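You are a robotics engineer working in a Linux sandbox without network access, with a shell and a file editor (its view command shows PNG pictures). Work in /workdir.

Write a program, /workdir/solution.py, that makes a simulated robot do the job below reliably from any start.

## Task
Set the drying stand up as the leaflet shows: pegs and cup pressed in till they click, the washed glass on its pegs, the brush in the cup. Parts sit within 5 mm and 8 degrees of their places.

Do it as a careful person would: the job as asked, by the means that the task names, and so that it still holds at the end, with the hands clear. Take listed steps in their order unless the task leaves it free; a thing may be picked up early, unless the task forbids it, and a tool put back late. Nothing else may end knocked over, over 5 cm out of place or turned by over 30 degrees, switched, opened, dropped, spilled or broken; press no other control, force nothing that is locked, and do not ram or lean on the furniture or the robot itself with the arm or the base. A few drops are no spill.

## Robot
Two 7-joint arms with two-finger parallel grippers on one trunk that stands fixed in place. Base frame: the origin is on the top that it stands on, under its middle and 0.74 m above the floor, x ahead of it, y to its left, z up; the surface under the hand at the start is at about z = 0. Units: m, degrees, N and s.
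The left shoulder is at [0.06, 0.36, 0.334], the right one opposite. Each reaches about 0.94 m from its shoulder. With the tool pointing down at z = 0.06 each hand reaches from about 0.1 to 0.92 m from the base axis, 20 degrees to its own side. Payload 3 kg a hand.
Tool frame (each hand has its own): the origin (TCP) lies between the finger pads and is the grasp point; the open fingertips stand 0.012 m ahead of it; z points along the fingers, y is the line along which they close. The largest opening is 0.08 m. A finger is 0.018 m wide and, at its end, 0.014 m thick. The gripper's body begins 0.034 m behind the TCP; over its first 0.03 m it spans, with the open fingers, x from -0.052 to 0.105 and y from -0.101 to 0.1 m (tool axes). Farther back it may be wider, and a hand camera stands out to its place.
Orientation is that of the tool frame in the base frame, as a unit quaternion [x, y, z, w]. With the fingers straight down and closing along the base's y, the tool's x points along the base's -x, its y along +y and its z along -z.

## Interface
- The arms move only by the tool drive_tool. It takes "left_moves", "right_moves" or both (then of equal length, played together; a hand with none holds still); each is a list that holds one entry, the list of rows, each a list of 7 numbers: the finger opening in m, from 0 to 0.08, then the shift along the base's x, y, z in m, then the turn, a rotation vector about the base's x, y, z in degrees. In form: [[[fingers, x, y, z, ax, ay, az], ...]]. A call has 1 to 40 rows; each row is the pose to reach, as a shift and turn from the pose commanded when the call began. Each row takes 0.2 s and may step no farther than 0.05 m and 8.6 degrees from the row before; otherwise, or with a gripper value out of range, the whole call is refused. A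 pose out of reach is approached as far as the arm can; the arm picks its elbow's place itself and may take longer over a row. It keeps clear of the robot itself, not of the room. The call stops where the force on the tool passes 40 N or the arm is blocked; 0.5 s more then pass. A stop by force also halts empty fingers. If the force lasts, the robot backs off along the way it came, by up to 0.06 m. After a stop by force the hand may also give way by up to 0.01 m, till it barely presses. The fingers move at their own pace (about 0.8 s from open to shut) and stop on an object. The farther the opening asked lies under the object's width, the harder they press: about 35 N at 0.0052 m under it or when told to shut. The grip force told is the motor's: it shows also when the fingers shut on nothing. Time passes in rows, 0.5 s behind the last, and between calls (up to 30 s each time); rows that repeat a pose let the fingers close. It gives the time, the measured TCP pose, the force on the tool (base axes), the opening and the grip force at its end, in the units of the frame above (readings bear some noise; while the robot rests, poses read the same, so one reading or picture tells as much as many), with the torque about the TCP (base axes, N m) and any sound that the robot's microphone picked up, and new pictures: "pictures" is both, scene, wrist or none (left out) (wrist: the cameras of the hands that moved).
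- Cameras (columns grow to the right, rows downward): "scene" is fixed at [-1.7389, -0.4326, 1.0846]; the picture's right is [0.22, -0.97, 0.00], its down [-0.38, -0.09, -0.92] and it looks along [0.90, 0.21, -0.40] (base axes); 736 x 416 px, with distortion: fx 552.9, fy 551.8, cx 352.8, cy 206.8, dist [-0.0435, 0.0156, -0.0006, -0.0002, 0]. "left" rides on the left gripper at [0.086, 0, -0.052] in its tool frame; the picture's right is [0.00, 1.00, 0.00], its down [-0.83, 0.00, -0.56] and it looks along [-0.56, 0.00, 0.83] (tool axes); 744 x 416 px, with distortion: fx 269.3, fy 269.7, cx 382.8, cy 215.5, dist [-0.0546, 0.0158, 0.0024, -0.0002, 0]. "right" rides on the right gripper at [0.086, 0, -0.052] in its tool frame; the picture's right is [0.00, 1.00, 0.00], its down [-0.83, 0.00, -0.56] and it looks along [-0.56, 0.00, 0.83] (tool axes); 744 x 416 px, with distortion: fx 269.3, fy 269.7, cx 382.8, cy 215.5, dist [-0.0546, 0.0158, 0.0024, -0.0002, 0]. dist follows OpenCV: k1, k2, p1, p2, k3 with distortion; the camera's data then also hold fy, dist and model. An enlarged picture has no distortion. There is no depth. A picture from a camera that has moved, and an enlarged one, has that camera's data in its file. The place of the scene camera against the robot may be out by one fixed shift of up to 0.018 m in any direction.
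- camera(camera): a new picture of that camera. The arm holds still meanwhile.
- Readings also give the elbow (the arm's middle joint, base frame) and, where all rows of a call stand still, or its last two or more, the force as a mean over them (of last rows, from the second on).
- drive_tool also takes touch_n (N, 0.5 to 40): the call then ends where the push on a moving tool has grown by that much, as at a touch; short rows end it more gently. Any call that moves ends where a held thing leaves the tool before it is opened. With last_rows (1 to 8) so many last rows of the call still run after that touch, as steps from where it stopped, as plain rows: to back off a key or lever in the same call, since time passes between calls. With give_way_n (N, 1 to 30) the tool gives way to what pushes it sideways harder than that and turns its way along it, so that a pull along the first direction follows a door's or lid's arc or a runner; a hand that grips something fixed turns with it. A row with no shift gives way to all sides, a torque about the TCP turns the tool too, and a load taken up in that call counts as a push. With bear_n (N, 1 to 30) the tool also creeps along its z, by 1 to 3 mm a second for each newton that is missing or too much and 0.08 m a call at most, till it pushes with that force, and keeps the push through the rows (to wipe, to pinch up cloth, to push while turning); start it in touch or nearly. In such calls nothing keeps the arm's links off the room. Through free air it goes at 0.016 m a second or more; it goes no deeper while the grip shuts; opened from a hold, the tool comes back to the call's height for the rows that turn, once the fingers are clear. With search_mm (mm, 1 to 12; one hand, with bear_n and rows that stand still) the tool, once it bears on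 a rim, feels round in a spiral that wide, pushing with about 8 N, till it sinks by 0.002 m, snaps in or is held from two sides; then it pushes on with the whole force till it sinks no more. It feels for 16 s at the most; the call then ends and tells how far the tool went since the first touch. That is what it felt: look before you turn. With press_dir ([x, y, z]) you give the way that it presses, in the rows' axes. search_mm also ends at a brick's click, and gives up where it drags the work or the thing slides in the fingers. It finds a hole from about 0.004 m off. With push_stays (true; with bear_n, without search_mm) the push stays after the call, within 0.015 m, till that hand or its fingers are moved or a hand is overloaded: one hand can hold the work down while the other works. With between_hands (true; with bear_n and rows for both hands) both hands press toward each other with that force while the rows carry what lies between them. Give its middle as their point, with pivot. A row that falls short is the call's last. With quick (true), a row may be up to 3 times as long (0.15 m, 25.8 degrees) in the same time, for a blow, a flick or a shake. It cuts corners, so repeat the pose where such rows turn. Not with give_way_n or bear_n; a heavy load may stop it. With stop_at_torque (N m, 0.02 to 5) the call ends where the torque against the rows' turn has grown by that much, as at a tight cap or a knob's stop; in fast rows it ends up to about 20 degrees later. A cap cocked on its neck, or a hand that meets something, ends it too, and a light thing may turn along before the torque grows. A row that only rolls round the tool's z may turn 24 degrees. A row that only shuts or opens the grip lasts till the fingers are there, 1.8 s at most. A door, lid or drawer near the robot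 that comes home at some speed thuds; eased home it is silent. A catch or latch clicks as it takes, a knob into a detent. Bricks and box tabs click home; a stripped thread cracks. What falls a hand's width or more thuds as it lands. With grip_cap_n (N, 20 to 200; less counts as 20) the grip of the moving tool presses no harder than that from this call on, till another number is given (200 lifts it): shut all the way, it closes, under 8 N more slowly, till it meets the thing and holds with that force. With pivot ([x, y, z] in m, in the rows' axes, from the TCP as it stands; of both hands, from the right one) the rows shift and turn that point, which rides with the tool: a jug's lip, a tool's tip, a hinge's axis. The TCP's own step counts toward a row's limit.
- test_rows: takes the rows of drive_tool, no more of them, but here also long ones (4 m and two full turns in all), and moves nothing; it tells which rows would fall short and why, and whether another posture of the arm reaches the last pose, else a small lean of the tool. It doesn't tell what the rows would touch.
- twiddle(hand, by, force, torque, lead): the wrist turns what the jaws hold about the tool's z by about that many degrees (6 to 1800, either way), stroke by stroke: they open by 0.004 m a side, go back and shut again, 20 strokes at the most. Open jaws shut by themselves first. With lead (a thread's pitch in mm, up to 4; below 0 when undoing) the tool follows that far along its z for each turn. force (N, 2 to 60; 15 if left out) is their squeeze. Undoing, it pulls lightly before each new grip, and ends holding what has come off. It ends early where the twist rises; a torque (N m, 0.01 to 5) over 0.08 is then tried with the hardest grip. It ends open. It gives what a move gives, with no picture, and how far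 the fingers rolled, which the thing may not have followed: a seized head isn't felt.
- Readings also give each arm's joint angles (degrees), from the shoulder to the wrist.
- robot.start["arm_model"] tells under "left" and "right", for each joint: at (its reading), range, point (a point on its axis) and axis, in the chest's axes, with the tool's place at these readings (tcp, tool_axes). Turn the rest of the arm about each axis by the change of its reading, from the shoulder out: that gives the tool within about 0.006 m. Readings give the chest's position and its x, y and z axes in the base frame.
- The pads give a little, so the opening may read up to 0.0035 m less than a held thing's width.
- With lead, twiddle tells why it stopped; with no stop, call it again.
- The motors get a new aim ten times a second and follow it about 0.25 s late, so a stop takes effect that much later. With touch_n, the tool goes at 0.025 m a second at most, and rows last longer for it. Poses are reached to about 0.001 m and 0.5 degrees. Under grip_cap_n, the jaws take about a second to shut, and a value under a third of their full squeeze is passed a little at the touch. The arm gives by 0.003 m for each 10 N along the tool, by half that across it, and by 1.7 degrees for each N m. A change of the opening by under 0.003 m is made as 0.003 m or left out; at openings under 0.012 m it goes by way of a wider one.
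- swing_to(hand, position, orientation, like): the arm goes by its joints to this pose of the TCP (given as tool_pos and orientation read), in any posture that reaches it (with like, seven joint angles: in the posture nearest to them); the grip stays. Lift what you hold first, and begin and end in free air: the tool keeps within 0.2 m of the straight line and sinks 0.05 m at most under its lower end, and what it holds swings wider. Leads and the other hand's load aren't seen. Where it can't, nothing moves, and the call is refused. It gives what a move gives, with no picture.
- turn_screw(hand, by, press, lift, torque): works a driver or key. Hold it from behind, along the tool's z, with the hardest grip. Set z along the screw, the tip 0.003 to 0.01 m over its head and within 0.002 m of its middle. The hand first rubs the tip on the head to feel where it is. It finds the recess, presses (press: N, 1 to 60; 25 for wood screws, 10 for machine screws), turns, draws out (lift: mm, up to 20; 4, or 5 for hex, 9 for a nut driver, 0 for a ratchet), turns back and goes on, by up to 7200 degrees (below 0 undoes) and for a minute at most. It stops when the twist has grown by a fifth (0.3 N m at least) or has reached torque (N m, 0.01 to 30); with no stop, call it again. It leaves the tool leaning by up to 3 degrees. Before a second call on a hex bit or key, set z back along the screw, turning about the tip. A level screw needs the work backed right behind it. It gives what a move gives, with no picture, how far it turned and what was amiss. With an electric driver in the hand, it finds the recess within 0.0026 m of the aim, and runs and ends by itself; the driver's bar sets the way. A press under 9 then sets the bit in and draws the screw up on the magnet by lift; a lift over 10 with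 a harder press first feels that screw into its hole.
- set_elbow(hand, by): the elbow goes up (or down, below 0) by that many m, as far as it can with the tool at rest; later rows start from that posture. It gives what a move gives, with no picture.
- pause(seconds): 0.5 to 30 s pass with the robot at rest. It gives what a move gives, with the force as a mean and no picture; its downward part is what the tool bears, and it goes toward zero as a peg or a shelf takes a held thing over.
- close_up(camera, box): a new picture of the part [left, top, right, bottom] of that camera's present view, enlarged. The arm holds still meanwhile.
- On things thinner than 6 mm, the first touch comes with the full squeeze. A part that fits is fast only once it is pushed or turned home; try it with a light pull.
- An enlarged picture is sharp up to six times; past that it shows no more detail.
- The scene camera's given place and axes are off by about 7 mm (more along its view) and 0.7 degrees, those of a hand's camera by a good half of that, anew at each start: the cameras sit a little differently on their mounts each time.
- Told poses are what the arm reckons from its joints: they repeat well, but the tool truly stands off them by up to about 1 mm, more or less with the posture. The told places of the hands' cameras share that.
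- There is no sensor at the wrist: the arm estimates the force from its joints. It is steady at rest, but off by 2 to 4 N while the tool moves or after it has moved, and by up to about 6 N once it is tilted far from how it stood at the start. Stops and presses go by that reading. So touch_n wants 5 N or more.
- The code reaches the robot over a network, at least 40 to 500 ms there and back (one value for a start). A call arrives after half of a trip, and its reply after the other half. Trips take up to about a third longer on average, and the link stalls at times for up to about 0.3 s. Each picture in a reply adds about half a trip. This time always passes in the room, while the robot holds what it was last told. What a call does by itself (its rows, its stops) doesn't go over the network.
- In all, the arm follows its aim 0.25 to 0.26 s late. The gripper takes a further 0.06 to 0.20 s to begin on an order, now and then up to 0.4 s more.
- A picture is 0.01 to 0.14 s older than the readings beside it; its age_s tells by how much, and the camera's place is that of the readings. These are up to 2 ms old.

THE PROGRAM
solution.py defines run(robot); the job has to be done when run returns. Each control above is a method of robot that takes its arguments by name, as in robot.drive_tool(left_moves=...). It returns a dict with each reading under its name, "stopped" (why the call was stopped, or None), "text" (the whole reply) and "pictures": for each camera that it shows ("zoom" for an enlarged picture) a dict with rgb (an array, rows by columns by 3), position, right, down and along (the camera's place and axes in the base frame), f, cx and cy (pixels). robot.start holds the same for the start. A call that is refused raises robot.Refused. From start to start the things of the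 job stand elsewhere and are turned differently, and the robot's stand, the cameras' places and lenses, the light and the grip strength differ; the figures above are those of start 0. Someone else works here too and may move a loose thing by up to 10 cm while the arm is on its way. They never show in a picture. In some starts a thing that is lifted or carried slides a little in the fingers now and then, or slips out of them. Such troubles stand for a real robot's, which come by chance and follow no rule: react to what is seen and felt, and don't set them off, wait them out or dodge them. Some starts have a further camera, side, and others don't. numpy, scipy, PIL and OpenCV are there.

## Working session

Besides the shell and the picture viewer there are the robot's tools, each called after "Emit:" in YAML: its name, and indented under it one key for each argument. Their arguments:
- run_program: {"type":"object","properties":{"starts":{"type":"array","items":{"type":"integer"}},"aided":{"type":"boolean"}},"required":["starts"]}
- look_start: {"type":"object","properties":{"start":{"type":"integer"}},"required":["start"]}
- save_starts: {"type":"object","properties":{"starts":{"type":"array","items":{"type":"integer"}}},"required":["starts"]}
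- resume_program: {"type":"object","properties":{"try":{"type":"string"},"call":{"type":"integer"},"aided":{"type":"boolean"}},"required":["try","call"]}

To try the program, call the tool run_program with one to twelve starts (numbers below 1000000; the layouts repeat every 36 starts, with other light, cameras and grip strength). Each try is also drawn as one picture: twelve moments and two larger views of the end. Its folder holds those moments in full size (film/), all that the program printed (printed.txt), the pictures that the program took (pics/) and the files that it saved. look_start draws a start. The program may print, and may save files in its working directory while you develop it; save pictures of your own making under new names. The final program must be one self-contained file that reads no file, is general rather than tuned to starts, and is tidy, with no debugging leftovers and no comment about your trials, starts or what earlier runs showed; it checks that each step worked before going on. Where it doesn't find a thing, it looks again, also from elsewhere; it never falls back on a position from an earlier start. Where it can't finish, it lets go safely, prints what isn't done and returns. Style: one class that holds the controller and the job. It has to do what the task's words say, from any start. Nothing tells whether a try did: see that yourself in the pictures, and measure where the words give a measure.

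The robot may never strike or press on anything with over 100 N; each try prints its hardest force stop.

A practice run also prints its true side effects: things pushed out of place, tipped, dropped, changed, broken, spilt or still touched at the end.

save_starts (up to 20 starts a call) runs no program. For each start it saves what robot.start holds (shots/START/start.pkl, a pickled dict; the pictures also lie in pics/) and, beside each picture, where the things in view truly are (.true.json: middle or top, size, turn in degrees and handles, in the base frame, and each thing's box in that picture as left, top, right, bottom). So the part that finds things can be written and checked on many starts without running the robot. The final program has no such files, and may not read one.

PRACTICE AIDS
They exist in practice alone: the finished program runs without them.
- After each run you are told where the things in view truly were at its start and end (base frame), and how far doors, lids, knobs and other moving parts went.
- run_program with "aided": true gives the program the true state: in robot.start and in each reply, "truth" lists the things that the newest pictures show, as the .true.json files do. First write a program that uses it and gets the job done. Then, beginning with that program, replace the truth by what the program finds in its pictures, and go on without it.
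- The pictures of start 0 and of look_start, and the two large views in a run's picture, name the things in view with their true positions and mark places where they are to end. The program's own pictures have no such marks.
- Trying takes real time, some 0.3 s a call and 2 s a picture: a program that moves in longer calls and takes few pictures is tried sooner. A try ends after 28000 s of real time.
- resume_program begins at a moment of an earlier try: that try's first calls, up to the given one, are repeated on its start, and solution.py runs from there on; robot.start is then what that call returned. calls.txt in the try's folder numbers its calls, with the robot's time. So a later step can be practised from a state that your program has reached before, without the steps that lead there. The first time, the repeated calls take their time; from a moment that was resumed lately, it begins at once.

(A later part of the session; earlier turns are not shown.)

Emit:
run_program:
  starts: [0,2,3,4,26,30]
  aided: true

```text
start 0: the program ran to its end; ended at 802 s after 421 calls; force stops 0; side effects: none; picture: runs/018_start0/film.png
truly, at the start (base frame, m): green glass downstem middle [0.391, -0.246, 0.057], turned 154.0 degrees; blue glass mouth tube middle [0.443, -0.285, 0.054], turned -130.0 degrees; orange glass bowl middle [0.281, -0.226, 0.035], turned -143.0 degrees; purple glass reducer middle [0.355, -0.181, 0.036], turned 125.0 degrees; pink glass bowl middle [0.322, -0.103, 0.034], turned -130.0 degrees; red stem brush middle [0.225, -0.138, 0.075], turned -90.0 degrees; long white peg middle [0.258, 0.292, 0.024], turned -178.0 degrees; short yellow peg middle [0.158, 0.169, 0.03], turned -96.0 degrees; short yellow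 peg middle [0.177, 0.066, 0.03], turned -85.0 degrees; short yellow peg middle [0.426, 0.44, 0.019], turned -25.0 degrees; black brush cup middle [0.133, 0.213, 0.013], turned 19.0 degrees; drying stand leaflet middle [0.572, 0.052, 0.144], turned -90.0 degrees; blue work board middle [0.415, 0.052, 0.021], turned -90.0 degrees; slate drying base middle [0.305, 0.052, 0.021], turned -90.0 degrees
truly, at the end (base frame, m): green glass downstem middle [0.339, 0.126, 0.087], turned -178.0 degrees; blue glass mouth tube middle [0.339, -0.025, 0.084], turned -114.0 degrees; orange glass bowl middle [0.27, 0.127, 0.065], turned -68.0 degrees; purple glass reducer middle [0.27, 0.052, 0.066], turned -113.0 degrees; pink glass bowl middle [0.271, -0.024, 0.064], turned 36.0 degrees; red stem brush middle [0.338, 0.051, 0.099], turned -29.0 degrees; long white peg middle [0.338, -0.024, 0.066], turned 143.0 degrees; long white peg middle [0.339, 0.126, 0.066], turned 96.0 degrees; short yellow peg middle [0.27, -0.024, 0.048], turned 150.0 degrees; short yellow peg middle [0.271, 0.052, 0.048], turned 75.0 degrees; short yellow peg middle [0.271, 0.126, 0.048], turned 46.0 degrees; black brush cup middle [0.339, 0.051, 0.048], turned 13.0 degrees
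t since the first touch: [-0.0019, 0.0013, -0.0069] | stops so far: 1 | it sank and bears again, or is held from two sides
[400]   sits True e0.88 apart 1.0 err [ 1.3 -0.2 -0.2] tilt 0.2/0
[400] step ===== pink glass 5 cpu 223 real 1270
[400] take left  final=True w=0.0145 h=0.040 lean=0 skew=0 cost=0.5 open=0.030 shift=[-0.2  0.2 65. ] at [ 322.3 -102.2   10.5]
[405] close_on left e0.74 err [ 1.8  0.4 -1.1] tilt 0.4/0
[409] put left cost 0.5
[412]   check_load left e0.90 err [-0.3 -0.5 -0.5] tilt 0.1/0 foot [-0.4  0.2 40.5] axis [  0.1  -0.1 -57.3]
[412]   sight [-0.5 -0.7 -0.1] axis [-0.1 -0. ]
[414]   check_load left e0.90 err [-0.9 -0.4 -0.1] tilt 0.1/0 foot [-0.5  0.1 40.2] axis [  0.1  -0.2 -57.3]
   [416] drive left [5] [270.8 -24.3  81.1] F [-0.9, -1.2, 0.7] w 0.0139 20.9 stops so far: 1 | 
[419]   sits True e0.91 apart 0.5 err [ 0.6  0.  -0.7] tilt 0.3/0
cpu 228 MB 272 views 104 calls 421 {'drive_tool': 437, 'swing_to': 412, 'camera': 68, 'close_up': 59, 'pause': 41}

































































































































































































































































































































































































































































































































































































































































































































































































































































































































































































































































































































































































































































































































































































































































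


























































































 done 12

start 2: the program ran to its end; ended at 768 s after 405 calls; force stops 0; side effects: none; picture: runs/018_start2/film.png
truly, at the start (base frame, m): green glass downstem middle [0.25, -0.237, 0.057], turned -1.0 degrees; blue glass mouth tube middle [0.358, -0.222, 0.054], turned -30.0 degrees; orange glass bowl middle [0.515, -0.35, 0.035], turned -115.0 degrees; purple glass reducer middle [0.45, -0.388, 0.012], turned -2.0 degrees; pink glass bowl middle [0.224, -0.31, 0.034], turned -17.0 degrees; red stem brush middle [0.275, -0.188, 0.075], turned -90.0 degrees; long white peg middle [0.453, 0.166, 0.024], turned 23.0 degrees; long white peg middle [0.484, 0.046, 0.026], turned 65.0 degrees; short yellow peg middle [0.344, 0.377, 0.014], turned -81.0 degrees; short yellow peg middle [0.253, 0.361, 0.03], turned -118.0 degrees; short yellow peg middle [0.206, 0.273, 0.019], turned 93.0 degrees; black brush cup middle [0.411, 0.394, 0.013], turned -102.0 degrees; drying stand leaflet middle [0.622, 0.002, 0.144], turned -90.0 degrees; blue work board middle [0.465, 0.002, 0.021], turned -90.0 degrees; slate drying base middle [0.355, 0.002, 0.021], turned -90.0 degrees
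truly, at the end (base frame, m): green glass downstem middle [0.388, 0.078, 0.087], turned 62.0 degrees; blue glass mouth tube middle [0.389, -0.074, 0.084], turned 1.0 degrees; orange glass bowl middle [0.32, 0.076, 0.065], turned -175.0 degrees; purple glass reducer middle [0.321, 0.001, 0.066], turned -112.0 degrees; pink glass bowl middle [0.32, -0.073, 0.064], turned 101.0 degrees; red stem brush middle [0.388, 0.001, 0.099], turned -73.0 degrees; long white peg middle [0.389, -0.074, 0.066], turned 53.0 degrees; long white peg middle [0.389, 0.076, 0.066], turned 31.0 degrees; short yellow peg middle [0.321, 0.001, 0.048], turned 2.0 degrees; short yellow peg middle [0.321, 0.076, 0.047], turned 60.0 degrees; short yellow peg middle [0.321, -0.074, 0.048], turned 135.0 degrees; black brush cup middle [0.389, 0.001, 0.048], turned -60.0 degrees
 0. ] tilt 0.5/2 foot [ 0.6  0.2 43. ] axis [ -0.2  -0.  -57.3]
   [383] drive left [5] [321.6   1.   84.5] F [0.4, 2.2, -0.2] w 0.0136 18.2 
[386]   sits True e0.87 apart 0.6 err [-0.2  0.1 -0.1] tilt 0.6/0
[386] step ===== pink glass 5 cpu 137 real 1138
[386] take left  final=True w=0.0145 h=0.040 lean=-15 skew=0 cost=0.9 open=0.030 shift=[-1.2  1.2 65. ] at [ 223.  -308.6    9.9]
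[390] close_on left e0.79 err [-1.6 -0.7 -1.5] tilt 0.9/0
[394] put left cost 0.7
[396]   check_load left e0.71 err [-0.9 -1.   2.1] tilt 0.2/1 foot [10.  -0.2 39.2] axis [-14.8  -0.  -55.3]
[396]   sight [ 0.4 -0.8 -0.1] axis [-0.3 -0.2]
[398]   check_load left e0.79 err [-0.7 -1.2  2. ] tilt 0.1/1 foot [ 9.8 -0.6 39. ] axis [-14.9   0.1 -55.3]
   [400] drive left [5] [320.1 -74.4  80.2] F [0.6, 3.6, 2.7] w 0.0133 18.2 
[403]   sits True e0.91 apart 1.2 err [-0.4 -0.5 -0.6] tilt 0.1/0
cpu 140 MB 261 views 103 calls 405 {'drive_tool': 480, 'swing_to': 391, 'camera': 68, 'close_up': 70, 'pause': 1}




























































































































































































































































































































































































































































































































































































































































































































































































































































































































































































































































































































































































































































































































































































































































































































































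 done 12

start 3: the program crashed; ended at 594 s after 236 calls; force stops 0; side effects: ds short1 is still touched; picture: runs/018_start3/film.png
truly, at the start (base frame, m): green glass downstem middle [0.283, -0.343, 0.057], turned 80.0 degrees; blue glass mouth tube middle [0.18, -0.249, 0.054], turned 31.0 degrees; orange glass bowl middle [0.439, -0.325, 0.035], turned 97.0 degrees; purple glass reducer middle [0.358, -0.387, 0.036], turned -9.0 degrees; pink glass bowl middle [0.434, -0.387, 0.034], turned 15.0 degrees; red stem brush middle [0.225, -0.238, 0.075], turned -90.0 degrees; long white peg middle [0.424, 0.33, 0.017], turned 51.0 degrees; long white peg middle [0.323, 0.316, 0.017], turned 44.0 degrees; short yellow peg middle [0.434, -0.013, 0.03], turned 153.0 degrees; short yellow peg middle [0.287, 0.164, 0.03], turned -117.0 degrees; short yellow peg middle [0.43, 0.063, 0.03], turned -176.0 degrees; black brush cup middle [0.129, 0.214, 0.013], turned -20.0 degrees; drying stand leaflet middle [0.572, -0.048, 0.144], turned -90.0 degrees; blue work board middle [0.415, -0.048, 0.021], turned -90.0 degrees; slate drying base middle [0.305, -0.048, 0.021], turned -90.0 degrees
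truly, at the end (base frame, m): green glass downstem middle [0.283, -0.343, 0.057], turned 80.0 degrees; blue glass mouth tube middle [0.18, -0.249, 0.054], turned 31.0 degrees; orange glass bowl middle [0.439, -0.325, 0.035], turned 97.0 degrees; purple glass reducer middle [0.358, -0.387, 0.036], turned -9.0 degrees; pink glass bowl middle [0.434, -0.387, 0.034], turned 15.0 degrees; red stem brush middle [0.225, -0.238, 0.075], turned -90.0 degrees; long white peg middle [0.339, 0.028, 0.066], turned 31.0 degrees; long white peg middle [0.339, -0.122, 0.066], turned 128.0 degrees; short yellow peg middle [0.434, -0.013, 0.03], turned 153.0 degrees; short yellow peg middle [0.322, -0.065, 0.143], turned -160.0 degrees; short yellow peg middle [0.271, 0.027, 0.048], turned 166.0 degrees; black brush cup middle [0.339, -0.048, 0.048], turned -97.0 degrees; slate drying base middle [0.305, -0.048, 0.021], turned -90.0 degrees; blue work board middle [0.415, -0.048, 0.021], turned -90.0 degrees; drying stand leaflet middle [0.572, -0.048, 0.144], turned -90.0 degrees
 short peg, short peg, green glass, blue glass, brush, orange glass, purple glass, pink glass.
[236] set_down 
cpu 239 MB 256 views 55 calls 236 {'drive_tool': 251, 'swing_to': 254, 'camera': 44, 'close_up': 29, 'pause': 190}

































































































































































































































































































































































































































































































































































































































































































































































































































































































































































































































































































































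


























































































































































































































































































































































































































 done 4
Traceback (most recent call last):
  File "solution.py", line 1588, in run
    try: J.work()
         ~~~~~~^^
  File "solution.py", line 1491, in work
    self.clear_hands()
    ~~~~~~~~~~~~~~~~^^
  File "solution.py", line 1478, in clear_hands
    self.set_down(hand)
    ~~~~~~~~~~~~~^^^^^^
  File "solution.py", line 1534, in g
    try: r=f(*a,**k)
           ~^^^^^^^^
  File "solution.py", line 1407, in set_down
    raise Setback(f"there is no spot for the {self.held[hand].part.name}")
<run_path>.Setback: there is no spot for the short peg

start 4: the program ran to its end; ended at 778 s after 407 calls; force stops 0; side effects: none; picture: runs/018_start4/film.png
truly, at the start (base frame, m): green glass downstem middle [0.476, -0.443, 0.057], turned 103.0 degrees; blue glass mouth tube middle [0.21, -0.406, 0.054], turned 155.0 degrees; orange glass bowl middle [0.265, -0.363, 0.035], turned 62.0 degrees; purple glass reducer middle [0.299, -0.446, 0.036], turned 62.0 degrees; pink glass bowl middle [0.394, -0.3, 0.034], turned -24.0 degrees; red stem brush middle [0.275, -0.288, 0.075], turned -90.0 degrees; long white peg middle [0.474, -0.032, 0.024], turned -175.0 degrees; long white peg middle [0.476, 0.028, 0.024], turned -147.0 degrees; short yellow peg middle [0.383, 0.159, 0.03], turned -134.0 degrees; short yellow peg middle [0.241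, 0.313, 0.024], turned 54.0 degrees; short yellow peg middle [0.149, -0.148, 0.014], turned -12.0 degrees; black brush cup middle [0.315, 0.242, 0.024], turned -127.0 degrees; drying stand leaflet middle [0.622, -0.098, 0.144], turned -90.0 degrees; blue work board middle [0.465, -0.098, 0.021], turned -90.0 degrees; slate drying base middle [0.355, -0.098, 0.021], turned -90.0 degrees
truly, at the end (base frame, m): green glass downstem middle [0.389, -0.025, 0.088], turned -144.0 degrees; blue glass mouth tube middle [0.388, -0.173, 0.084], turned 149.0 degrees; orange glass bowl middle [0.321, -0.022, 0.065], turned -143.0 degrees; purple glass reducer middle [0.32, -0.098, 0.066], turned 137.0 degrees; pink glass bowl middle [0.321, -0.173, 0.064], turned 6.0 degrees; red stem brush middle [0.389, -0.098, 0.099], turned -85.0 degrees; long white peg middle [0.389, -0.173, 0.066], turned 143.0 degrees; long white peg middle [0.389, -0.024, 0.066], turned 127.0 degrees; short yellow peg middle [0.32, -0.098, 0.048], turned 167.0 degrees; short yellow peg middle [0.321, -0.023, 0.048], turned -120.0 degrees; short yellow peg middle [0.321, -0.173, 0.048], turned 113.0 degrees; black brush cup middle [0.389, -0.098, 0.048], turned 151.0 degrees
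.2/1 foot [ 9.5 -0.2 41.5] axis [-14.8   0.1 -55.4]
   [383] drive left [5] [318.8 -98.3  82.7] F [0.9, -1.6, 1.5] w 0.0147 18.5 
[386]   sits True e0.91 apart 0.7 err [-0.3  0.  -0. ] tilt 0.1/0
[386] step ===== pink glass 5 cpu 131 real 1142
[386] take right  final=True w=0.0145 h=0.040 lean=15 skew=0 cost=0.5 open=0.030 shift=[ 0.  -0.3 65. ] at [ 393.8 -300.4   10.9]
[391] close_on right e0.79 err [-0.7 -0.5 -0.8] tilt 0.4/0
[395] put right cost 1.9
[398]   check_load right e0.93 err [ 0.4 -0.   0.1] tilt 0.2/0 foot [-10.2   0.3  37.8] axis [ 14.7  -0.1 -55.4]
[398]   sight [-0.5  0.3 -0.2] axis [0.  0.1]
[400]   check_load right e0.88 err [ 1.2 -0.7 -0.2] tilt 0.3/0 foot [-10.    0.1  37.8] axis [ 14.6  -0.1 -55.4]
   [402] drive right [5] [ 320.7 -173.8   80.3] F [-0.3, 0.4, 2.3] w 0.0129 20.8 
[405]   sits True e0.92 apart 0.8 err [-0.3 -0.7 -0.6] tilt 0.1/0
cpu 134 MB 260 views 87 calls 407 {'drive_tool': 512, 'swing_to': 361, 'camera': 61, 'close_up': 73, 'pause': 9}

































































































































































































































































































































































































































































































































































































































































































































































































































































































































































































































































































































































































































































































































































































































































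


























































































 done 12

start 26: the program ran to its end; ended at 1085 s after 670 calls; force stops 1, the hardest at 41 N; side effects: none; picture: runs/018_start26/film.png
truly, at the start (base frame, m): green glass downstem middle [0.426, -0.276, 0.057], turned -83.0 degrees; blue glass mouth tube middle [0.42, -0.204, 0.054], turned -74.0 degrees; orange glass bowl middle [0.235, -0.185, 0.035], turned -89.0 degrees; purple glass reducer middle [0.243, -0.287, 0.036], turned -35.0 degrees; pink glass bowl middle [0.113, -0.215, 0.013], turned 94.0 degrees; red stem brush middle [0.225, -0.138, 0.075], turned -90.0 degrees; long white peg middle [0.411, 0.298, 0.024], turned 0.0 degrees; long white peg middle [0.221, 0.463, 0.013], turned 166.0 degrees; short yellow peg middle [0.429, 0.451, 0.014], turned 173.0 degrees; short yellow peg middle [0.143, 0.041, 0.024], turned 6.0 degrees; short yellow peg middle [0.306, 0.356, 0.03], turned 3.0 degrees; black brush cup middle [0.429, 0.154, 0.024], turned 146.0 degrees; drying stand leaflet middle [0.572, 0.052, 0.144], turned -90.0 degrees; blue work board middle [0.415, 0.052, 0.021], turned -90.0 degrees; slate drying base middle [0.305, 0.052, 0.021], turned -90.0 degrees
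truly, at the end (base frame, m): green glass downstem middle [0.337, 0.126, 0.087], turned -67.0 degrees; blue glass mouth tube middle [0.338, -0.023, 0.084], turned -29.0 degrees; orange glass bowl middle [0.268, 0.127, 0.065], turned -17.0 degrees; purple glass reducer middle [0.27, 0.052, 0.066], turned 114.0 degrees; pink glass bowl middle [0.113, -0.215, 0.013], turned 94.0 degrees; red stem brush middle [0.338, 0.052, 0.099], turned -16.0 degrees; long white peg middle [0.337, 0.127, 0.066], turned 45.0 degrees; long white peg middle [0.338, -0.023, 0.066], turned 90.0 degrees; short yellow peg middle [0.27, 0.052, 0.048], turned -140.0 degrees; short yellow peg middle [0.269, 0.127, 0.048], turned -20.0 degrees; short yellow peg middle [0.27, -0.023, 0.048], turned 33.0 degrees; black brush cup middle [0.338, 0.052, 0.048], turned 159.0 degrees
an=150 skew=0 cost=19.3 open=0.051 shift=[40.6 -1.8 50.8] at [ 135.1 -214.2   21. ]
[630] close_on right e0.81 err [0.4 0.6 1.5] tilt 104.8/106
[633]  SETBACK the right hand did not get hold of the pink glass
[634] survey 
[643]   survey 
[643] take left  final=False w=0.035 h=0.002 lean=150 skew=0 cost=20.4 open=0.051 shift=[21.5 -0.8 61.4] at [ 133.6 -215.1   17.5]
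[646] close_on left e0.84 err [-0.3  0.6 -1.5] tilt 105.3/106
[649]  SETBACK the left hand did not get hold of the pink glass
[650] survey 
[661]   survey 
[661] take right  final=False w=0.035 h=0.002 lean=150 skew=0 cost=21.7 open=0.051 shift=[40.6 -1.8 50.8] at [ 134.4 -214.3   19.2]
[665] close_on right e0.83 err [ 0.   0.6 -0. ] tilt 105.1/106
[668]  SETBACK the right hand did not get hold of the pink glass
Stopped, as the right hand did not get hold of the pink glass. Not in place: pink glass.
cpu 237 MB 266 views 164 calls 670 {'drive_tool': 510, 'swing_to': 571, 'camera': 147, 'close_up': 56, 'pause': 28}




























































































































































































































































































































































































































































































































































































































































































































































































































































































































































































































































































































































































































































































































































































































































































































































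 done 11

start 30: the program ran to its end; ended at 902 s after 467 calls; force stops 1, the hardest at 40 N; side effects: none; picture: runs/018_start30/film.png
truly, at the start (base frame, m): green glass downstem middle [0.424, -0.159, 0.057], turned -90.0 degrees; blue glass mouth tube middle [0.159, -0.235, 0.012], turned 71.0 degrees; orange glass bowl middle [0.42, -0.319, 0.035], turned 17.0 degrees; purple glass reducer middle [0.333, -0.194, 0.036], turned 123.0 degrees; pink glass bowl middle [0.532, -0.371, 0.028], turned -106.0 degrees; red stem brush middle [0.275, -0.188, 0.075], turned -90.0 degrees; long white peg middle [0.293, 0.173, 0.024], turned 163.0 degrees; long white peg middle [0.46, 0.149, 0.024], turned 36.0 degrees; short yellow peg middle [0.392, 0.233, 0.03], turned 80.0 degrees; short yellow peg middle [0.167, 0.272, 0.014], turned -82.0 degrees; short yellow peg middle [0.351, 0.349, 0.03], turned -93.0 degrees; black brush cup middle [0.305, 0.372, 0.019], turned -8.0 degrees; drying stand leaflet middle [0.622, 0.002, 0.144], turned -90.0 degrees; blue work board middle [0.465, 0.002, 0.021], turned -90.0 degrees; slate drying base middle [0.355, 0.002, 0.021], turned -90.0 degrees
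truly, at the end (base frame, m): green glass downstem middle [0.389, 0.077, 0.087], turned -106.0 degrees; blue glass mouth tube middle [0.39, -0.071, 0.084], turned 143.0 degrees; orange glass bowl middle [0.321, 0.078, 0.065], turned 168.0 degrees; purple glass reducer middle [0.32, 0.002, 0.066], turned -68.0 degrees; pink glass bowl middle [0.321, -0.073, 0.064], turned 29.0 degrees; red stem brush middle [0.388, 0.002, 0.099], turned -30.0 degrees; long white peg middle [0.389, 0.077, 0.066], turned -166.0 degrees; long white peg middle [0.389, -0.072, 0.066], turned 90.0 degrees; short yellow peg middle [0.321, -0.073, 0.048], turned 73.0 degrees; short yellow peg middle [0.321, 0.002, 0.048], turned 104.0 degrees; short yellow peg middle [0.321, 0.077, 0.048], turned 155.0 degrees; black brush cup middle [0.389, 0.002, 0.048], turned 131.0 degrees
.0054] | stops so far: 1, the hardest at 40 N | it sank and bears again, or is held from two sides
[447]   sits True e0.93 apart 1.2 err [ 0.2  0.1 -0.2] tilt 0.1/0
[447] step ===== pink glass 5 cpu 216 real 1376
[447] take right  final=True w=0.0145 h=0.040 lean=0 skew=0 cost=0.6 open=0.030 shift=[ 0.  0. 65.] at [ 532.5 -359.9    7.3]
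[452] close_on right e0.77 err [ 0.   0.3 -1.2] tilt 29.8/29
[456] put right cost 0.3
[459]   check_load right e0.81 err [-0.6 -0.2  1.9] tilt 0.1/0 foot [-0.5 -0.6 40. ] axis [  0.1   0.1 -57.3]
[459]   sight [ 0.7  0.3 -0.1] axis [-0.2 -0.4]
[461]   check_load right e0.80 err [-0.8 -0.2  1.2] tilt 0.7/1 foot [-0.5 -0.6 40. ] axis [  0.    0.1 -57.3]
   [463] drive right [5] [321.3 -72.4  79.6] F [0.6, 0.1, 0.8] w 0.0135 15.8 stops so far: 1, the hardest at 40 N | 
[466]   sits True e0.91 apart 0.9 err [ 0.4 -0.4 -0.6] tilt 0.0/0
cpu 220 MB 263 views 115 calls 467 {'drive_tool': 510, 'swing_to': 439, 'camera': 86, 'close_up': 74, 'pause': 45}




























































































































































































































































































































































































































































































































































































































































































































































































































































































































































































































































































































































































































































































































































































































































































































































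 done 12
```

```bash
cd /workdir && grep -v '^$' runs/018_start3/printed.txt | cut -c1-260 | head -90
```

```text
[22] survey 
[31]   find short peg [0.83, 0.78, 0.49]
[31]   find brush [0.48]
[31]   survey sho:[ -9.6 -20.2  -1.3] tilt 91.5/90;
[31] step ===== long peg 0 cpu 9 real 67
[31] take left  final=False w=0.038 h=0.019 lean=-75 skew=0 cost=4.7 open=0.046 shift=[ 0.  0. 65.] at [385.6 360.2  16.9]
[34] close_on left e0.90 err [ 0.1 -0.2 -2.2] tilt 94.1/93
[38] hand_over 
[41]   check_load left e0.84 err [-1.2 -0.2  1.5] tilt 75.3/74 foot [17.6  0.1  7.1] axis [-55.4   0.1 -14.7]
[44] close_on right e0.60 err [-0.3 -1.3 -1.3] tilt 75.3/74
[49] put right cost 0.3
[53]   check_load right e0.81 err [ 1.   0.  -0.8] tilt 0.3/1 foot [ 0.4 -0.1 75.2] axis [ -0.3   0.1 -57.3]
[53]   sight [0.5 0.2 0. ] axis [0. 0.]
[55]   check_load right e0.90 err [0.1 0.3 0.3] tilt 0.2/0 foot [ 0.1 -0.7 75.6] axis [ -0.4   0.2 -57.3]
   [57] drive right [30, 4] [339.9  27.6  94.1] F [0.2, -0.9, 2.6] w 0.0062 34.7 the right tool went since the first touch: [0.0009, 0.0005, -0.0088] | heard: snap | it sank and bears again, or is held from two sides
[60]   sits True e0.90 apart 1.0 err [ 0.4  0.3 -1. ] tilt 0.6/1
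[60] step ===== long peg 2 cpu 16 real 153
[60] take left P final=False w=0.01 h=0.018 lean=90 skew=0 cost=5.7 open=0.026 shift=[ 3.  -3.  64.9] at [288.  350.6  18.2]
[64] close_on left e0.66 err [-1.   0.6 -2. ] tilt 93.5/93
[68] hand_over 
[71]   check_load left e0.82 err [-1.2  1.2  2. ] tilt 74.9/75 foot [ 0.2 18.3 18.9] axis [ -0.2 -57.3  -0.1]
[75] close_on right e0.41 err [-0.5  0.4 -2.5] tilt 74.9/75
[80] put right cost 0.4
[84]   check_load right e0.89 err [-0.6  0.3  0.4] tilt 0.3/0 foot [18.9 -0.1 73.1] axis [-14.9   0.4 -55.3]
[84]   sight [0.  0.2 0. ] axis [0. 0.]
[86]   check_load right e0.96 err [0.4 0.  0.1] tilt 0.2/0 foot [18.9  0.2 73.1] axis [-14.9   0.3 -55.3]
   [88] drive right [30, 4] [ 340.6 -121.5   93.8] F [-0.4, -1.3, 3.2] w 0.0062 35.0 the right tool went since the first touch: [0.001, 0.0009, -0.0084] | heard: snap | it sank and bears again, or is held from two sides
[91]   sits True e0.96 apart 1.1 err [ 0.3 -0.6 -1. ] tilt 0.7/1
[91] step ===== cup 1 cpu 29 real 261
[91] take right P final=False w=0.059 h=0.029 lean=90 skew=0 cost=9.9 open=0.075 shift=[-0.1 -0.3 65. ] at [137.4 240.8  13. ]
[95] close_on right e0.78 err [-0.1 -0.6 -0. ] tilt 90.3/91
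[99] hand_over 
[103]   check_load right e0.89 err [-0.4  0.1  0.9] tilt 75.2/76 foot [ -0.1 -29.6   3. ] axis [ 0.1 57.3  0.2]
[108] close_on left e0.72 err [-0.1  0.4 -0.9] tilt 75.2/76
[113] put left cost 1.7
[114]  SETBACK the left arm has no free route
[115] put left cost 1.8
[115]  SETBACK the left arm has no free route
[116] put left cost 2.4
[116]  SETBACK the left arm has no free route
[117] put left cost 2.9
[117]  SETBACK the left arm has no free route
[118] put left cost 3.7
[118]  SETBACK the left arm has no free route
[119] put left cost 3.8
[119]  SETBACK the left arm has no free route
[120] put left cost 4.4
[120]  SETBACK the left arm has no free route
[121] put left cost 4.9
[126]   check_load left e0.92 err [-0.6  0.1 -0. ] tilt 0.2/0 foot [22.4 -0.2 43.5] axis [-28.5   0.2 -49.7]
[126]   sight [ 0.5 -0.4  0. ] axis [0. 0.]
[128]   check_load left e0.94 err [ 0.1 -0.3  0.6] tilt 0.3/0 foot [22.4 -0.3 43.7] axis [-28.4   0.2 -49.8]
   [130] drive left [30, 4] [338.2 -46.2  66.9] F [-0.6, 2.6, 3.2] w 0.0254 35.1 the left tool went since the first touch: [0.0001, 0.0002, -0.0012] | heard: snap | it sank and bears again, or is held from two sides
[133]   sits True e0.86 apart 0.9 err [ 0.1 -0.1 -0.4] tilt 0.7/0
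[133] step ===== short peg 3 cpu 170 real 743
[133] take right  final=False w=0.038 h=0.020 lean=-75 skew=0 cost=8.8 open=0.046 shift=[-16.8  -1.4  62.8] at [432.1  34.2  28.9]
[139] close_on right e0.91 err [-0.1 -0.6 -1. ] tilt 89.8/90
[143] hand_over 
[146]   check_load right e0.95 err [-0.2 -0.4  0.4] tilt 75.1/75 foot [17.5 -0.  12.8] axis [-55.4   0.1 -14.7]
[150] close_on left e0.92 err [ 0.3  0.1 -0.5] tilt 75.1/75
[155] put left cost 0.3
[159]   check_load left e0.97 err [-0.7  0.7  1. ] tilt 0.1/0 foot [-0.6  0.3 50.8] axis [ -0.   -0.  -57.3]
[159]   sight [0.1 0.2 0. ] axis [0. 0.]
[161]   check_load left e0.96 err [-0.7  0.4  1.3] tilt 0.1/0 foot [-0.7  0.5 50.6] axis [ -0.1  -0.  -57.3]
   [163] drive left [30, 4] [270.8  27.   68.2] F [-1.3, 2.2, 2.3] w 0.0062 35.1 the left tool went since the first touch: [0.0, -0.0004, -0.0091] | heard: snap | it sank and bears again, or is held from two sides
[166]   sits True e0.98 apart 0.4 err [-0.3 -0.3 -1. ] tilt 0.3/0
[166] step ===== short peg 4 cpu 187 real 848
[166] take left  final=LIFT w=0.007 h=0.048 lean=-90 skew=20 cost=4.0 open=0.031 shift=[ 0.4 -0.4 65. ] at [437.2  -7.   29.4]
[169] close_on left e0.57 err [-10.2 -21.2  -1.4] tilt 90.4/90
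[174]  SETBACK the left hand did not get hold of the short peg
[175] survey 
[186]   find brush []
[186]   find orange glass [0.42]
[186]   find pink glass []
[212]   find brush [0.49]
[212]   find orange glass [0.52]
[212]   survey sho:[-1.2 -3.8 -6.4] tilt 88.6/90; sho:[ 20.3 -11.1  -1.6] tilt 91.9/90;
[212] take left  final=False w=0.038 h=0.019 lean=-75 skew=0 cost=3.7 open=0.054 shift=[ 0.  0. 65.] at [281.5 166.3  29.4]
[215] close_on left e0.63 err [ 20.6 -10.3  -1.7] tilt 90.8/90
[219] hand_over 
[224]  SETBACK the short peg has slid in the left hand
[225] set_down 
[225]  SETBACK there is no spot for the short peg
[226] set_down 
[226]  SETBACK there is no spot for the short peg
[227] set_down 
[227]  SETBACK there is no spot for the short peg
[228] set_down 
[228]  SETBACK there is no spot for the short peg
[229] set_down 
```

```bash
cd /workdir && for s in 0 2 4 26 30; do echo "--- $s"; grep -E 'SETBACK|REFUSED|heard: [^s]|LIFT|set_down|stopped|survey [a-z]|find ' runs/018_start$s/printed.txt | cut -c1-220; done
```

```text
--- 0
[31]   find long peg [0.68, 0.51]
[31]   find brush [0.52]
[31]   find pink glass []
   [129] REFUSED swing_to it found no way there; nothing moved [ 91.  -26.2 -70.7 166.4 -96.5  -8.5  -2.9]
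   [130] REFUSED swing_to it found no way there; nothing moved [ 124.7   -1.9  -74.3  165.2 -125.3  -12.2   -9.3]
   [132] REFUSED swing_to it found no way there; nothing moved [ 124.7   -1.9  -74.3  165.2 -125.3  -12.2   -9.3]
   [134] REFUSED swing_to it found no way there; nothing moved [ 124.7   -1.9  -74.3  165.2 -125.3  -12.2   -9.3]
[134]  SETBACK the left arm cannot go on: it found no way there; nothing moved
   [136] swing left [] [110.  123.5  92.5] F [-0.2, -1.4, 0.9] w 0.0256 34.8 stops so far: 1 | stopped (left hand): the arm was blocked (arm near the robot's body)
[136]  SETBACK the left arm was stopped: stopped (left hand): the arm was blocked (arm near the robot's body); the commanded pose is now the measured one
   [138] REFUSED swing_to it found no way there; nothing moved [ 93.8   2.  -44.8 153.  -84.2  18.8   7.2]
[147]  SETBACK the right arm has no free route
[320]  SETBACK the orange glass is no longer where it was
[332]   find pink glass []
[358]   find pink glass [0.42]
--- 2
[27]   find pink glass [0.38]
   [181] REFUSED swing_to it found no way there; nothing moved [ -7.3 -11.5  11.  128.6  29.3  61.  -13.5]
   [196] REFUSED swing_to it found no way there; nothing moved [ 26.4   6.9  26.7 147.8  -7.   26.2 -45.7]
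   [197] REFUSED swing_to it found no way there; nothing moved [ 26.9   5.3  24.8 154.4 -15.    3.3  -8.8]
[243]  SETBACK the green glass is no longer where it was
[256]   find brush []
[256]   find pink glass [0.4]
[282]   find brush [0.36]
--- 4
[30]   survey gre:[ 2.8 -2.6 -7.3] tilt 2.0/0; pin:[-1.4  5.8  0.3] tilt 20.3/0;
   [226] REFUSED swing_to it found no way there; nothing moved [ 67.7  58.   13.7  59.6   4.2  63.  -91.9]
   [228] REFUSED swing_to it found no way there; nothing moved [ 67.7  58.   13.7  59.6   4.2  63.  -91.9]
   [230] REFUSED swing_to it found no way there; nothing moved [ 67.7  58.   13.7  59.6   4.2  63.  -91.9]
   [232] REFUSED swing_to it found no way there; nothing moved [ 67.7  58.   13.7  59.6   4.2  63.  -91.9]
[232]  SETBACK the left arm cannot go on: it found no way there; nothing moved
   [235] REFUSED swing_to it found no way there; nothing moved [  70.7   56.6   14.4   58.1  -12.6   66.4 -141.2]
   [236] REFUSED swing_to it found no way there; nothing moved [  65.5   54.7   14.8   61.8   -5.9   66.  -112.9]
   [238] REFUSED swing_to it found no way there; nothing moved [  65.5   54.7   14.8   61.8   -5.9   66.  -112.9]
   [240] REFUSED swing_to it found no way there; nothing moved [  65.5   54.7   14.8   61.8   -5.9   66.  -112.9]
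[240]  SETBACK the left arm cannot go on: it found no way there; nothing moved
[266]  SETBACK the brush has left the left hand
[278]   find brush [0.45]
[278]   find pink glass []
   [326] REFUSED swing_to it found no way there; nothing moved [ 65.1  51.3  13.1  73.6 -13.   55.6 -69.3]
   [328] REFUSED swing_to it found no way there; nothing moved [ 65.1  51.3  13.1  73.6 -13.   55.6 -69.3]
   [330] REFUSED swing_to it found no way there; nothing moved [ 65.1  51.3  13.1  73.6 -13.   55.6 -69.3]
[330]  SETBACK the left arm cannot go on: it found no way there; nothing moved
   [333] REFUSED swing_to it found no way there; nothing moved [  68.1   50.9    8.9   73.6   -9.    55.3 -101.3]
   [335] REFUSED swing_to it found no way there; nothing moved [  68.1   50.9    8.9   73.6   -9.    55.3 -101.3]
   [337] REFUSED swing_to it found no way there; nothing moved [  68.1   50.9    8.9   73.6   -9.    55.3 -101.3]
[337]  SETBACK the left arm cannot go on: it found no way there; nothing moved
   [340] REFUSED swing_to it found no way there; nothing moved [  59.2   53.1   21.8   72.8  -21.4   57.1 -125.5]
   [342] REFUSED swing_to it found no way there; nothing moved [  59.2   53.1   21.8   72.8  -21.4   57.1 -125.5]
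   [344] REFUSED swing_to it found no way there; nothing moved [  59.2   53.1   21.8   72.8  -21.4   57.1 -125.5]
[344]  SETBACK the left arm cannot go on: it found no way there; nothing moved
   [347] REFUSED swing_to it found no way there; nothing moved [ 66.6  51.3  11.   73.2 -11.   55.6  34.7]
   [348] REFUSED swing_to it found no way there; nothing moved [ 63.9  51.7  14.7  73.4 -14.5  56.2 -41.3]
   [349] REFUSED swing_to it found no way there; nothing moved [ 62.5  51.8  16.6  73.5 -16.2  56.4 -79.3]
   [350] REFUSED swing_to it found no way there; nothing moved [ 61.8  51.9  17.6  73.5 -17.   56.6 -98.3]
   [351] REFUSED swing_to it found no way there; nothing moved [  61.4   52.    18.    73.6  -17.5   56.6 -107.8]
[351]  SETBACK the left arm cannot go on: it found no way there; nothing moved
--- 26
[31]   survey sho:[ -2.9 -21.5  15. ] tilt 44.3/114;
[127]  SETBACK the short peg is no longer where it was
[138]   find short peg [0.89, 0.63, 0.52]
[138]   find brush [0.42]
[138]   find orange glass []
[164]   find brush [0.46]
[164]   survey sho:[ -3.1 -21.7  13. ] tilt 49.0/114;
   [175] REFUSED swing_to it found no way there; nothing moved [-71.2  30.9 103.5 167.1 -58.3  36.  -63. ]
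   [177] REFUSED swing_to it found no way there; nothing moved [-71.2  30.9 103.5 167.1 -58.3  36.  -63. ]
[177]  SETBACK the left arm cannot go on: it found no way there; nothing moved
   [179] REFUSED swing_to it found no way there; nothing moved [-70.   33.6 101.7 166.7 -61.   38.3 -31.3]
   [180] REFUSED swing_to it found no way there; nothing moved [-72.2  35.9 105.1 166.7 -58.9  41.2 -47.5]
   [182] REFUSED swing_to it found no way there; nothing moved [-72.2  35.9 105.1 166.7 -58.9  41.2 -47.5]
[182]  SETBACK the left arm cannot go on: it found no way there; nothing moved
   [184] REFUSED swing_to it found no way there; nothing moved [ -72.9   28.1  105.9  167.4  -54.9   33.6 -110.1]
   [185] REFUSED swing_to it found no way there; nothing moved [-72.9  32.7 106.2 167.  -56.5  38.2 -82.9]
   [186] REFUSED swing_to it found no way there; nothing moved [-73.   35.  106.3 166.8 -57.2  40.6 -69.3]
   [187] REFUSED swing_to it found no way there; nothing moved [-73.   36.1 106.3 166.7 -57.6  41.7 -62.5]
[187]  SETBACK the left arm cannot go on: it found no way there; nothing moved
   [189] REFUSED swing_to it found no way there; nothing moved [ -68.9   35.2  100.6  166.4  -62.5   39.7 -135.2]
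   [190] REFUSED swing_to it found no way there; nothing moved [-71.   36.2 103.5 166.5 -60.2  41.3 -95.5]
   [191] REFUSED swing_to it found no way there; nothing moved [-72.   36.8 104.9 166.5 -59.1  42.1 -75.6]
   [192] REFUSED swing_to it found no way there; nothing moved [-72.5  37.  105.7 166.6 -58.6  42.5 -65.6]
[192]  SETBACK the left arm cannot go on: it found no way there; nothing moved
   [194] REFUSED swing_to it found no way there; nothing moved [-72.6  29.  105.4 167.5 -56.   34.3  25.6]
   [195] REFUSED swing_to it found no way there; nothing moved [-72.8  33.1 105.9 167.  -57.   38.6 -15. ]
   [197] REFUSED swing_to it found no way there; nothing moved [-72.8  33.1 105.9 167.  -57.   38.6 -15. ]
   [200] REFUSED swing_to it found no way there; nothing moved [-72.6  29.  105.4 167.5 -56.   34.3  25.6]
   [201] REFUSED swing_to it found no way there; nothing moved [-72.8  30.9 105.6 167.3 -56.3  36.2   5. ]
   [204] REFUSED swing_to it found no way there; nothing moved [-72.6  29.  105.4 167.5 -56.   34.3  25.6]
[220]  SETBACK the short peg is no longer where it was
[231]   find short peg [0.84, 0.5]
[231]   find brush [0.37]
[231]   find orange glass []
[257]   find brush [0.45]
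[257]   survey sho:[ -2.6 -21.5  13.3] tilt 47.7/114;
[268]  SETBACK the right hand did not get hold of the short peg
[280]   find brush [0.38]
[280]   find orange glass []
[306]   find orange glass [0.52]
   [466] REFUSED swing_to it found no way there; nothing moved [ 40.   42.3  35.4 109.2  21.9  53.8  53.2]
   [468] REFUSED swing_to it found no way there; nothing moved [ 40.   42.3  35.4 109.2  21.9  53.8  53.2]
   [470] REFUSED swing_to it found no way there; nothing moved [ 40.   42.3  35.4 109.2  21.9  53.8  53.2]
   [472] REFUSED swing_to it found no way there; nothing moved [ 40.   42.3  35.4 109.2  21.9  53.8  53.2]
[472]  SETBACK the left arm cannot go on: it found no way there; nothing moved
[481]  SETBACK the right hand did not get hold of the pink glass
   [493] REFUSED swing_to it found no way there; nothing moved [ 39.3  42.7  36.  109.2  21.9  53.8  53.2]
   [495] REFUSED swing_to it found no way there; nothing moved [ 39.3  42.7  36.  109.2  21.9  53.8  53.2]
   [497] REFUSED swing_to it found no way there; nothing moved [ 39.3  42.7  36.  109.2  21.9  53.8  53.2]
   [499] REFUSED swing_to it found no way there; nothing moved [ 39.3  42.7  36.  109.2  21.9  53.8  53.2]
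[499]  SETBACK the left arm cannot go on: it found no way there; nothing moved
[508]  SETBACK the right hand did not get hold of the pink glass
[524]  SETBACK the left hand did not get hold of the pink glass
[543]  SETBACK the right hand did not get hold of the pink glass
   [555] REFUSED swing_to it found no way there; nothing moved [ 39.5  42.7  35.9 109.2  21.8  53.7  53.2]
   [557] REFUSED swing_to it found no way there; nothing moved [ 39.5  42.7  35.9 109.2  21.8  53.7  53.2]
   [559] REFUSED swing_to it found no way there; nothing moved [ 39.5  42.7  35.9 109.2  21.8  53.7  53.2]
   [561] REFUSED swing_to it found no way there; nothing moved [ 39.5  42.7  35.9 109.2  21.8  53.7  53.2]
[561]  SETBACK the left arm cannot go on: it found no way there; nothing moved
[570]  SETBACK the right hand did not get hold of the pink glass
   [583] REFUSED swing_to it found no way there; nothing moved [ 39.4  42.6  36.  109.2  21.6  54.   53.2]
   [585] REFUSED swing_to it found no way there; nothing moved [ 39.4  42.6  36.  109.2  21.6  54.   53.2]
   [587] REFUSED swing_to it found no way there; nothing moved [ 39.4  42.6  36.  109.2  21.6  54.   53.2]
   [589] REFUSED swing_to it found no way there; nothing moved [ 39.4  42.6  36.  109.2  21.6  54.   53.2]
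[589]  SETBACK the left arm cannot go on: it found no way there; nothing moved
[598]  SETBACK the right hand did not get hold of the pink glass
[614]  SETBACK the left hand did not get hold of the pink glass
[633]  SETBACK the right hand did not get hold of the pink glass
[649]  SETBACK the left hand did not get hold of the pink glass
[668]  SETBACK the right hand did not get hold of the pink glass
--- 30
[65]  SETBACK the left hand did not get hold of the long peg
[76]   find brush [0.44]
[168]  SETBACK the short peg is no longer where it was
[180]   find brush [0.51]
[180]   find green glass [0.4]
[206]   survey sho:[-0.6 -0.5 -5.2] tilt 92.8/90;
[296]  SETBACK the short peg has slid in the right hand
[324] take left  final=LIFT w=0.022 h=0.020 lean=-105 skew=-20 cost=7.6 open=0.058 shift=[21.4 -4.4 61.2] at [ 200.  -250.4   15.1]
   [329] REFUSED swing_to it found no way there; nothing moved [  55.4   38.    21.3  105.    -6.6   45.7 -103.1]
[329]  SETBACK the left arm cannot go on: it found no way there; nothing moved
[330] take right  final=LIFT w=0.022 h=0.020 lean=-105 skew=-20 cost=9.2 open=0.058 shift=[21.4 -4.4 61.2] at [ 200.  -250.4   15.1]
[333]  SETBACK the right arm has no free route
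[334] take left  final=LIFT w=0.022 h=0.020 lean=-105 skew=-20 cost=9.6 open=0.058 shift=[21.4 -4.4 61.2] at [ 200.  -250.4   15.1]
   [338] REFUSED swing_to it found no way there; nothing moved [  55.4   38.    21.3  105.    -6.6   45.7 -103.1]
[338]  SETBACK the left arm cannot go on: it found no way there; nothing moved
[339] take right  final=LIFT w=0.022 h=0.020 lean=-105 skew=-20 cost=11.2 open=0.058 shift=[21.4 -4.4 61.2] at [ 200.  -250.4   15.1]
[342]  SETBACK the right arm has no free route
[343] take left  final=LIFT w=0.022 h=0.020 lean=-105 skew=-20 cost=11.6 open=0.058 shift=[21.4 -4.4 61.2] at [ 200.  -250.4   15.1]
[372]  SETBACK the blue glass has slid in the right hand
[396]  SETBACK the brush has slid in the left hand
```

```bash
cd /workdir && grep -v '^$' runs/018_start26/printed.txt | grep -v REFUSED | cut -c1-230 | sed -n '36,75p;128,150p'
```

```text
[118]   check_load left e0.88 err [-0.5 -0.4 -0. ] tilt 0.4/0 foot [-0.5 -0.8 50.5] axis [  0.1   0.2 -57.3]
   [120] drive left [30, 4] [338.3  52.3  68.7] F [0.0, 1.1, -0.1] w 0.0262 41.4 the left tool went since the first touch: [-0.0006, 0.0002, -0.0014] | heard: snap | it sank and bears again, or is held from two sides
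[123]   sits True e0.90 apart 0.9 err [-1.5 -0.2 -0.4] tilt 1.2/0
[123] step ===== short peg 3 cpu 39 real 363
[123] take left  final=True w=0.007 h=0.045 lean=-15 skew=0 cost=1.3 open=0.023 shift=[ 0.  0. 65.] at [429.2 449.7   8.1]
[127]  SETBACK the short peg is no longer where it was
[128] survey 
[138]   find short peg [0.89, 0.63, 0.52]
[138]   find brush [0.42]
[138]   find orange glass []
[164]   find brush [0.46]
[164]   survey sho:[ -3.1 -21.7  13. ] tilt 49.0/114;
[164] take left  final=True w=0.007 h=0.045 lean=0 skew=0 cost=1.7 open=0.023 shift=[ 0.  0. 65.] at [126.9  55.1   2.8]
[167] close_on left e0.94 err [-1.2  0.4 -0.1] tilt 43.3/43
[171] put left cost 1.7
[177]  SETBACK the left arm cannot go on: it found no way there; nothing moved
[178] put left cost 1.7
[182]  SETBACK the left arm cannot go on: it found no way there; nothing moved
[183] put left cost 1.7
[187]  SETBACK the left arm cannot go on: it found no way there; nothing moved
[188] put left cost 1.7
[192]  SETBACK the left arm cannot go on: it found no way there; nothing moved
[193] put left cost 1.8
[207]   check_load left e0.93 err [ 0.  -0.2  0.5] tilt 0.3/0 foot [-1.5 -0.5 44.2] axis [  0.   -0.  -57.3]
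[207]   sight [-0.8 -0.3  0. ] axis [0. 0.]
[209]   check_load left e0.95 err [ 0.1 -0.5  0.7] tilt 0.1/0 foot [-1.6 -0.5 44.2] axis [  0.   -0.1 -57.3]
   [211] drive left [30, 4] [269.5 127.9  61.6] F [-2.7, 2.0, 3.0] w 0.0062 40.8 the left tool went since the first touch: [-0.0005, -0.0003, -0.0087] | heard: snap | stops so far: 1, the hardest at 41 N | the force on the tool pa
[214]   sits True e0.98 apart 0.5 err [-0.5  0.2 -1. ] tilt 0.4/0
[214] step ===== short peg 4 cpu 74 real 574
[214] take left  final=True w=0.007 h=0.045 lean=-15 skew=0 cost=1.3 open=0.023 shift=[ 0.  0. 65.] at [428.8 451.2   7.9]
[220]  SETBACK the short peg is no longer where it was
[221] survey 
[231]   find short peg [0.84, 0.5]
[231]   find brush [0.37]
[231]   find orange glass []
[257]   find brush [0.45]
[257]   survey sho:[ -2.6 -21.5  13.3] tilt 47.7/114;
[257] take right  final=True w=0.007 h=0.045 lean=15 skew=0 cost=1.7 open=0.023 shift=[ 0. -0. 65.] at [427.6 451.1   7.7]
[263] close_on right e0.67 err [ -2.4 -19.6  13.2] tilt 47.6/114
[268]  SETBACK the right hand did not get hold of the short peg
[418]   check_load left e0.95 err [ 0.7 -0.1  0.6] tilt 1.0/1 foot [ -1.8  -0.3 109.7] axis [  1.9  -0.1 -57.3]
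   [420] drive left [5] [338.5  49.1 144.9] F [-1.3, 1.1, 0.7] w 0.0114 40.9 stops so far: 1, the hardest at 41 N | 
[423]   sits True e0.67 apart 1.8 err [-0.6  0.7 -0.4] tilt 0.9/0
[423] step ===== orange glass 3 cpu 168 real 1136
[423] take left  final=True w=0.0145 h=0.043 lean=0 skew=0 cost=0.4 open=0.030 shift=[ 1.2 -0.7 65. ] at [ 234.9 -183.9   10.3]
[426] close_on left e0.81 err [-1.4 -0.1 -0.9] tilt 1.2/0
[430] put left cost 2.2
[435]   check_load left e0.89 err [-0.7 -0.2  1.2] tilt 0.2/1 foot [ 0.6  0.  43. ] axis [ -0.   -0.  -57.3]
[435]   sight [-1.5 -0.8 -0.2] axis [ 0.  -0.3]
[437]   check_load left e0.93 err [-0.9 -0.7  1.2] tilt 0.2/1 foot [ 0.7  0.  42.7] axis [ -0.1  -0.  -57.3]
   [439] drive left [5] [269.6 126.   82.7] F [0.4, -0.3, -1.3] w 0.0134 21.3 stops so far: 1, the hardest at 41 N | 
[442]   sits True e0.95 apart 2.1 err [-0.5  0.3 -0.3] tilt 0.5/0
[442] step ===== purple glass 4 cpu 172 real 1184
[442] take left  final=True w=0.015 h=0.043 lean=0 skew=0 cost=0.5 open=0.031 shift=[-0.7  1.3 65. ] at [ 242.5 -287.3   11.9]
[449] close_on left e0.74 err [-0.8  1.   0.8] tilt 0.3/0
[453] put left cost 1.4
[455]   check_load left e0.94 err [0.7 0.2 0.3] tilt 0.2/0 foot [ 0.7  0.3 43.2] axis [ -0.   -0.  -57.3]
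[455]   sight [-0.8  0.  -0.1] axis [0.1 1. ]
[458]   check_load left e0.91 err [ 2.7  0.4 -1.6] tilt 3.6/1 foot [ 1.2  0.2 42. ] axis [  3.4  -0.1 -57.2]
   [460] drive left [5] [273.5  53.5  91.4] F [-0.3, 0.6, 0.2] w 0.0137 20.4 stops so far: 1, the hardest at 41 N | 
   [461] drive left [8, 4] [272.6  52.8  85.1] F [0.1, 1.4, -0.2] w 0.0137 20.0 the left tool went since the first touch: [-0.0009, -0.0001, -0.006] | stops so far: 1, the hardest at 41 N | it sank and bears again, or is held from
[464]   sits True e0.92 apart 0.4 err [-0.5  0.5 -0. ] tilt 0.9/1
[464] step ===== pink glass 5 cpu 177 real 1243
```

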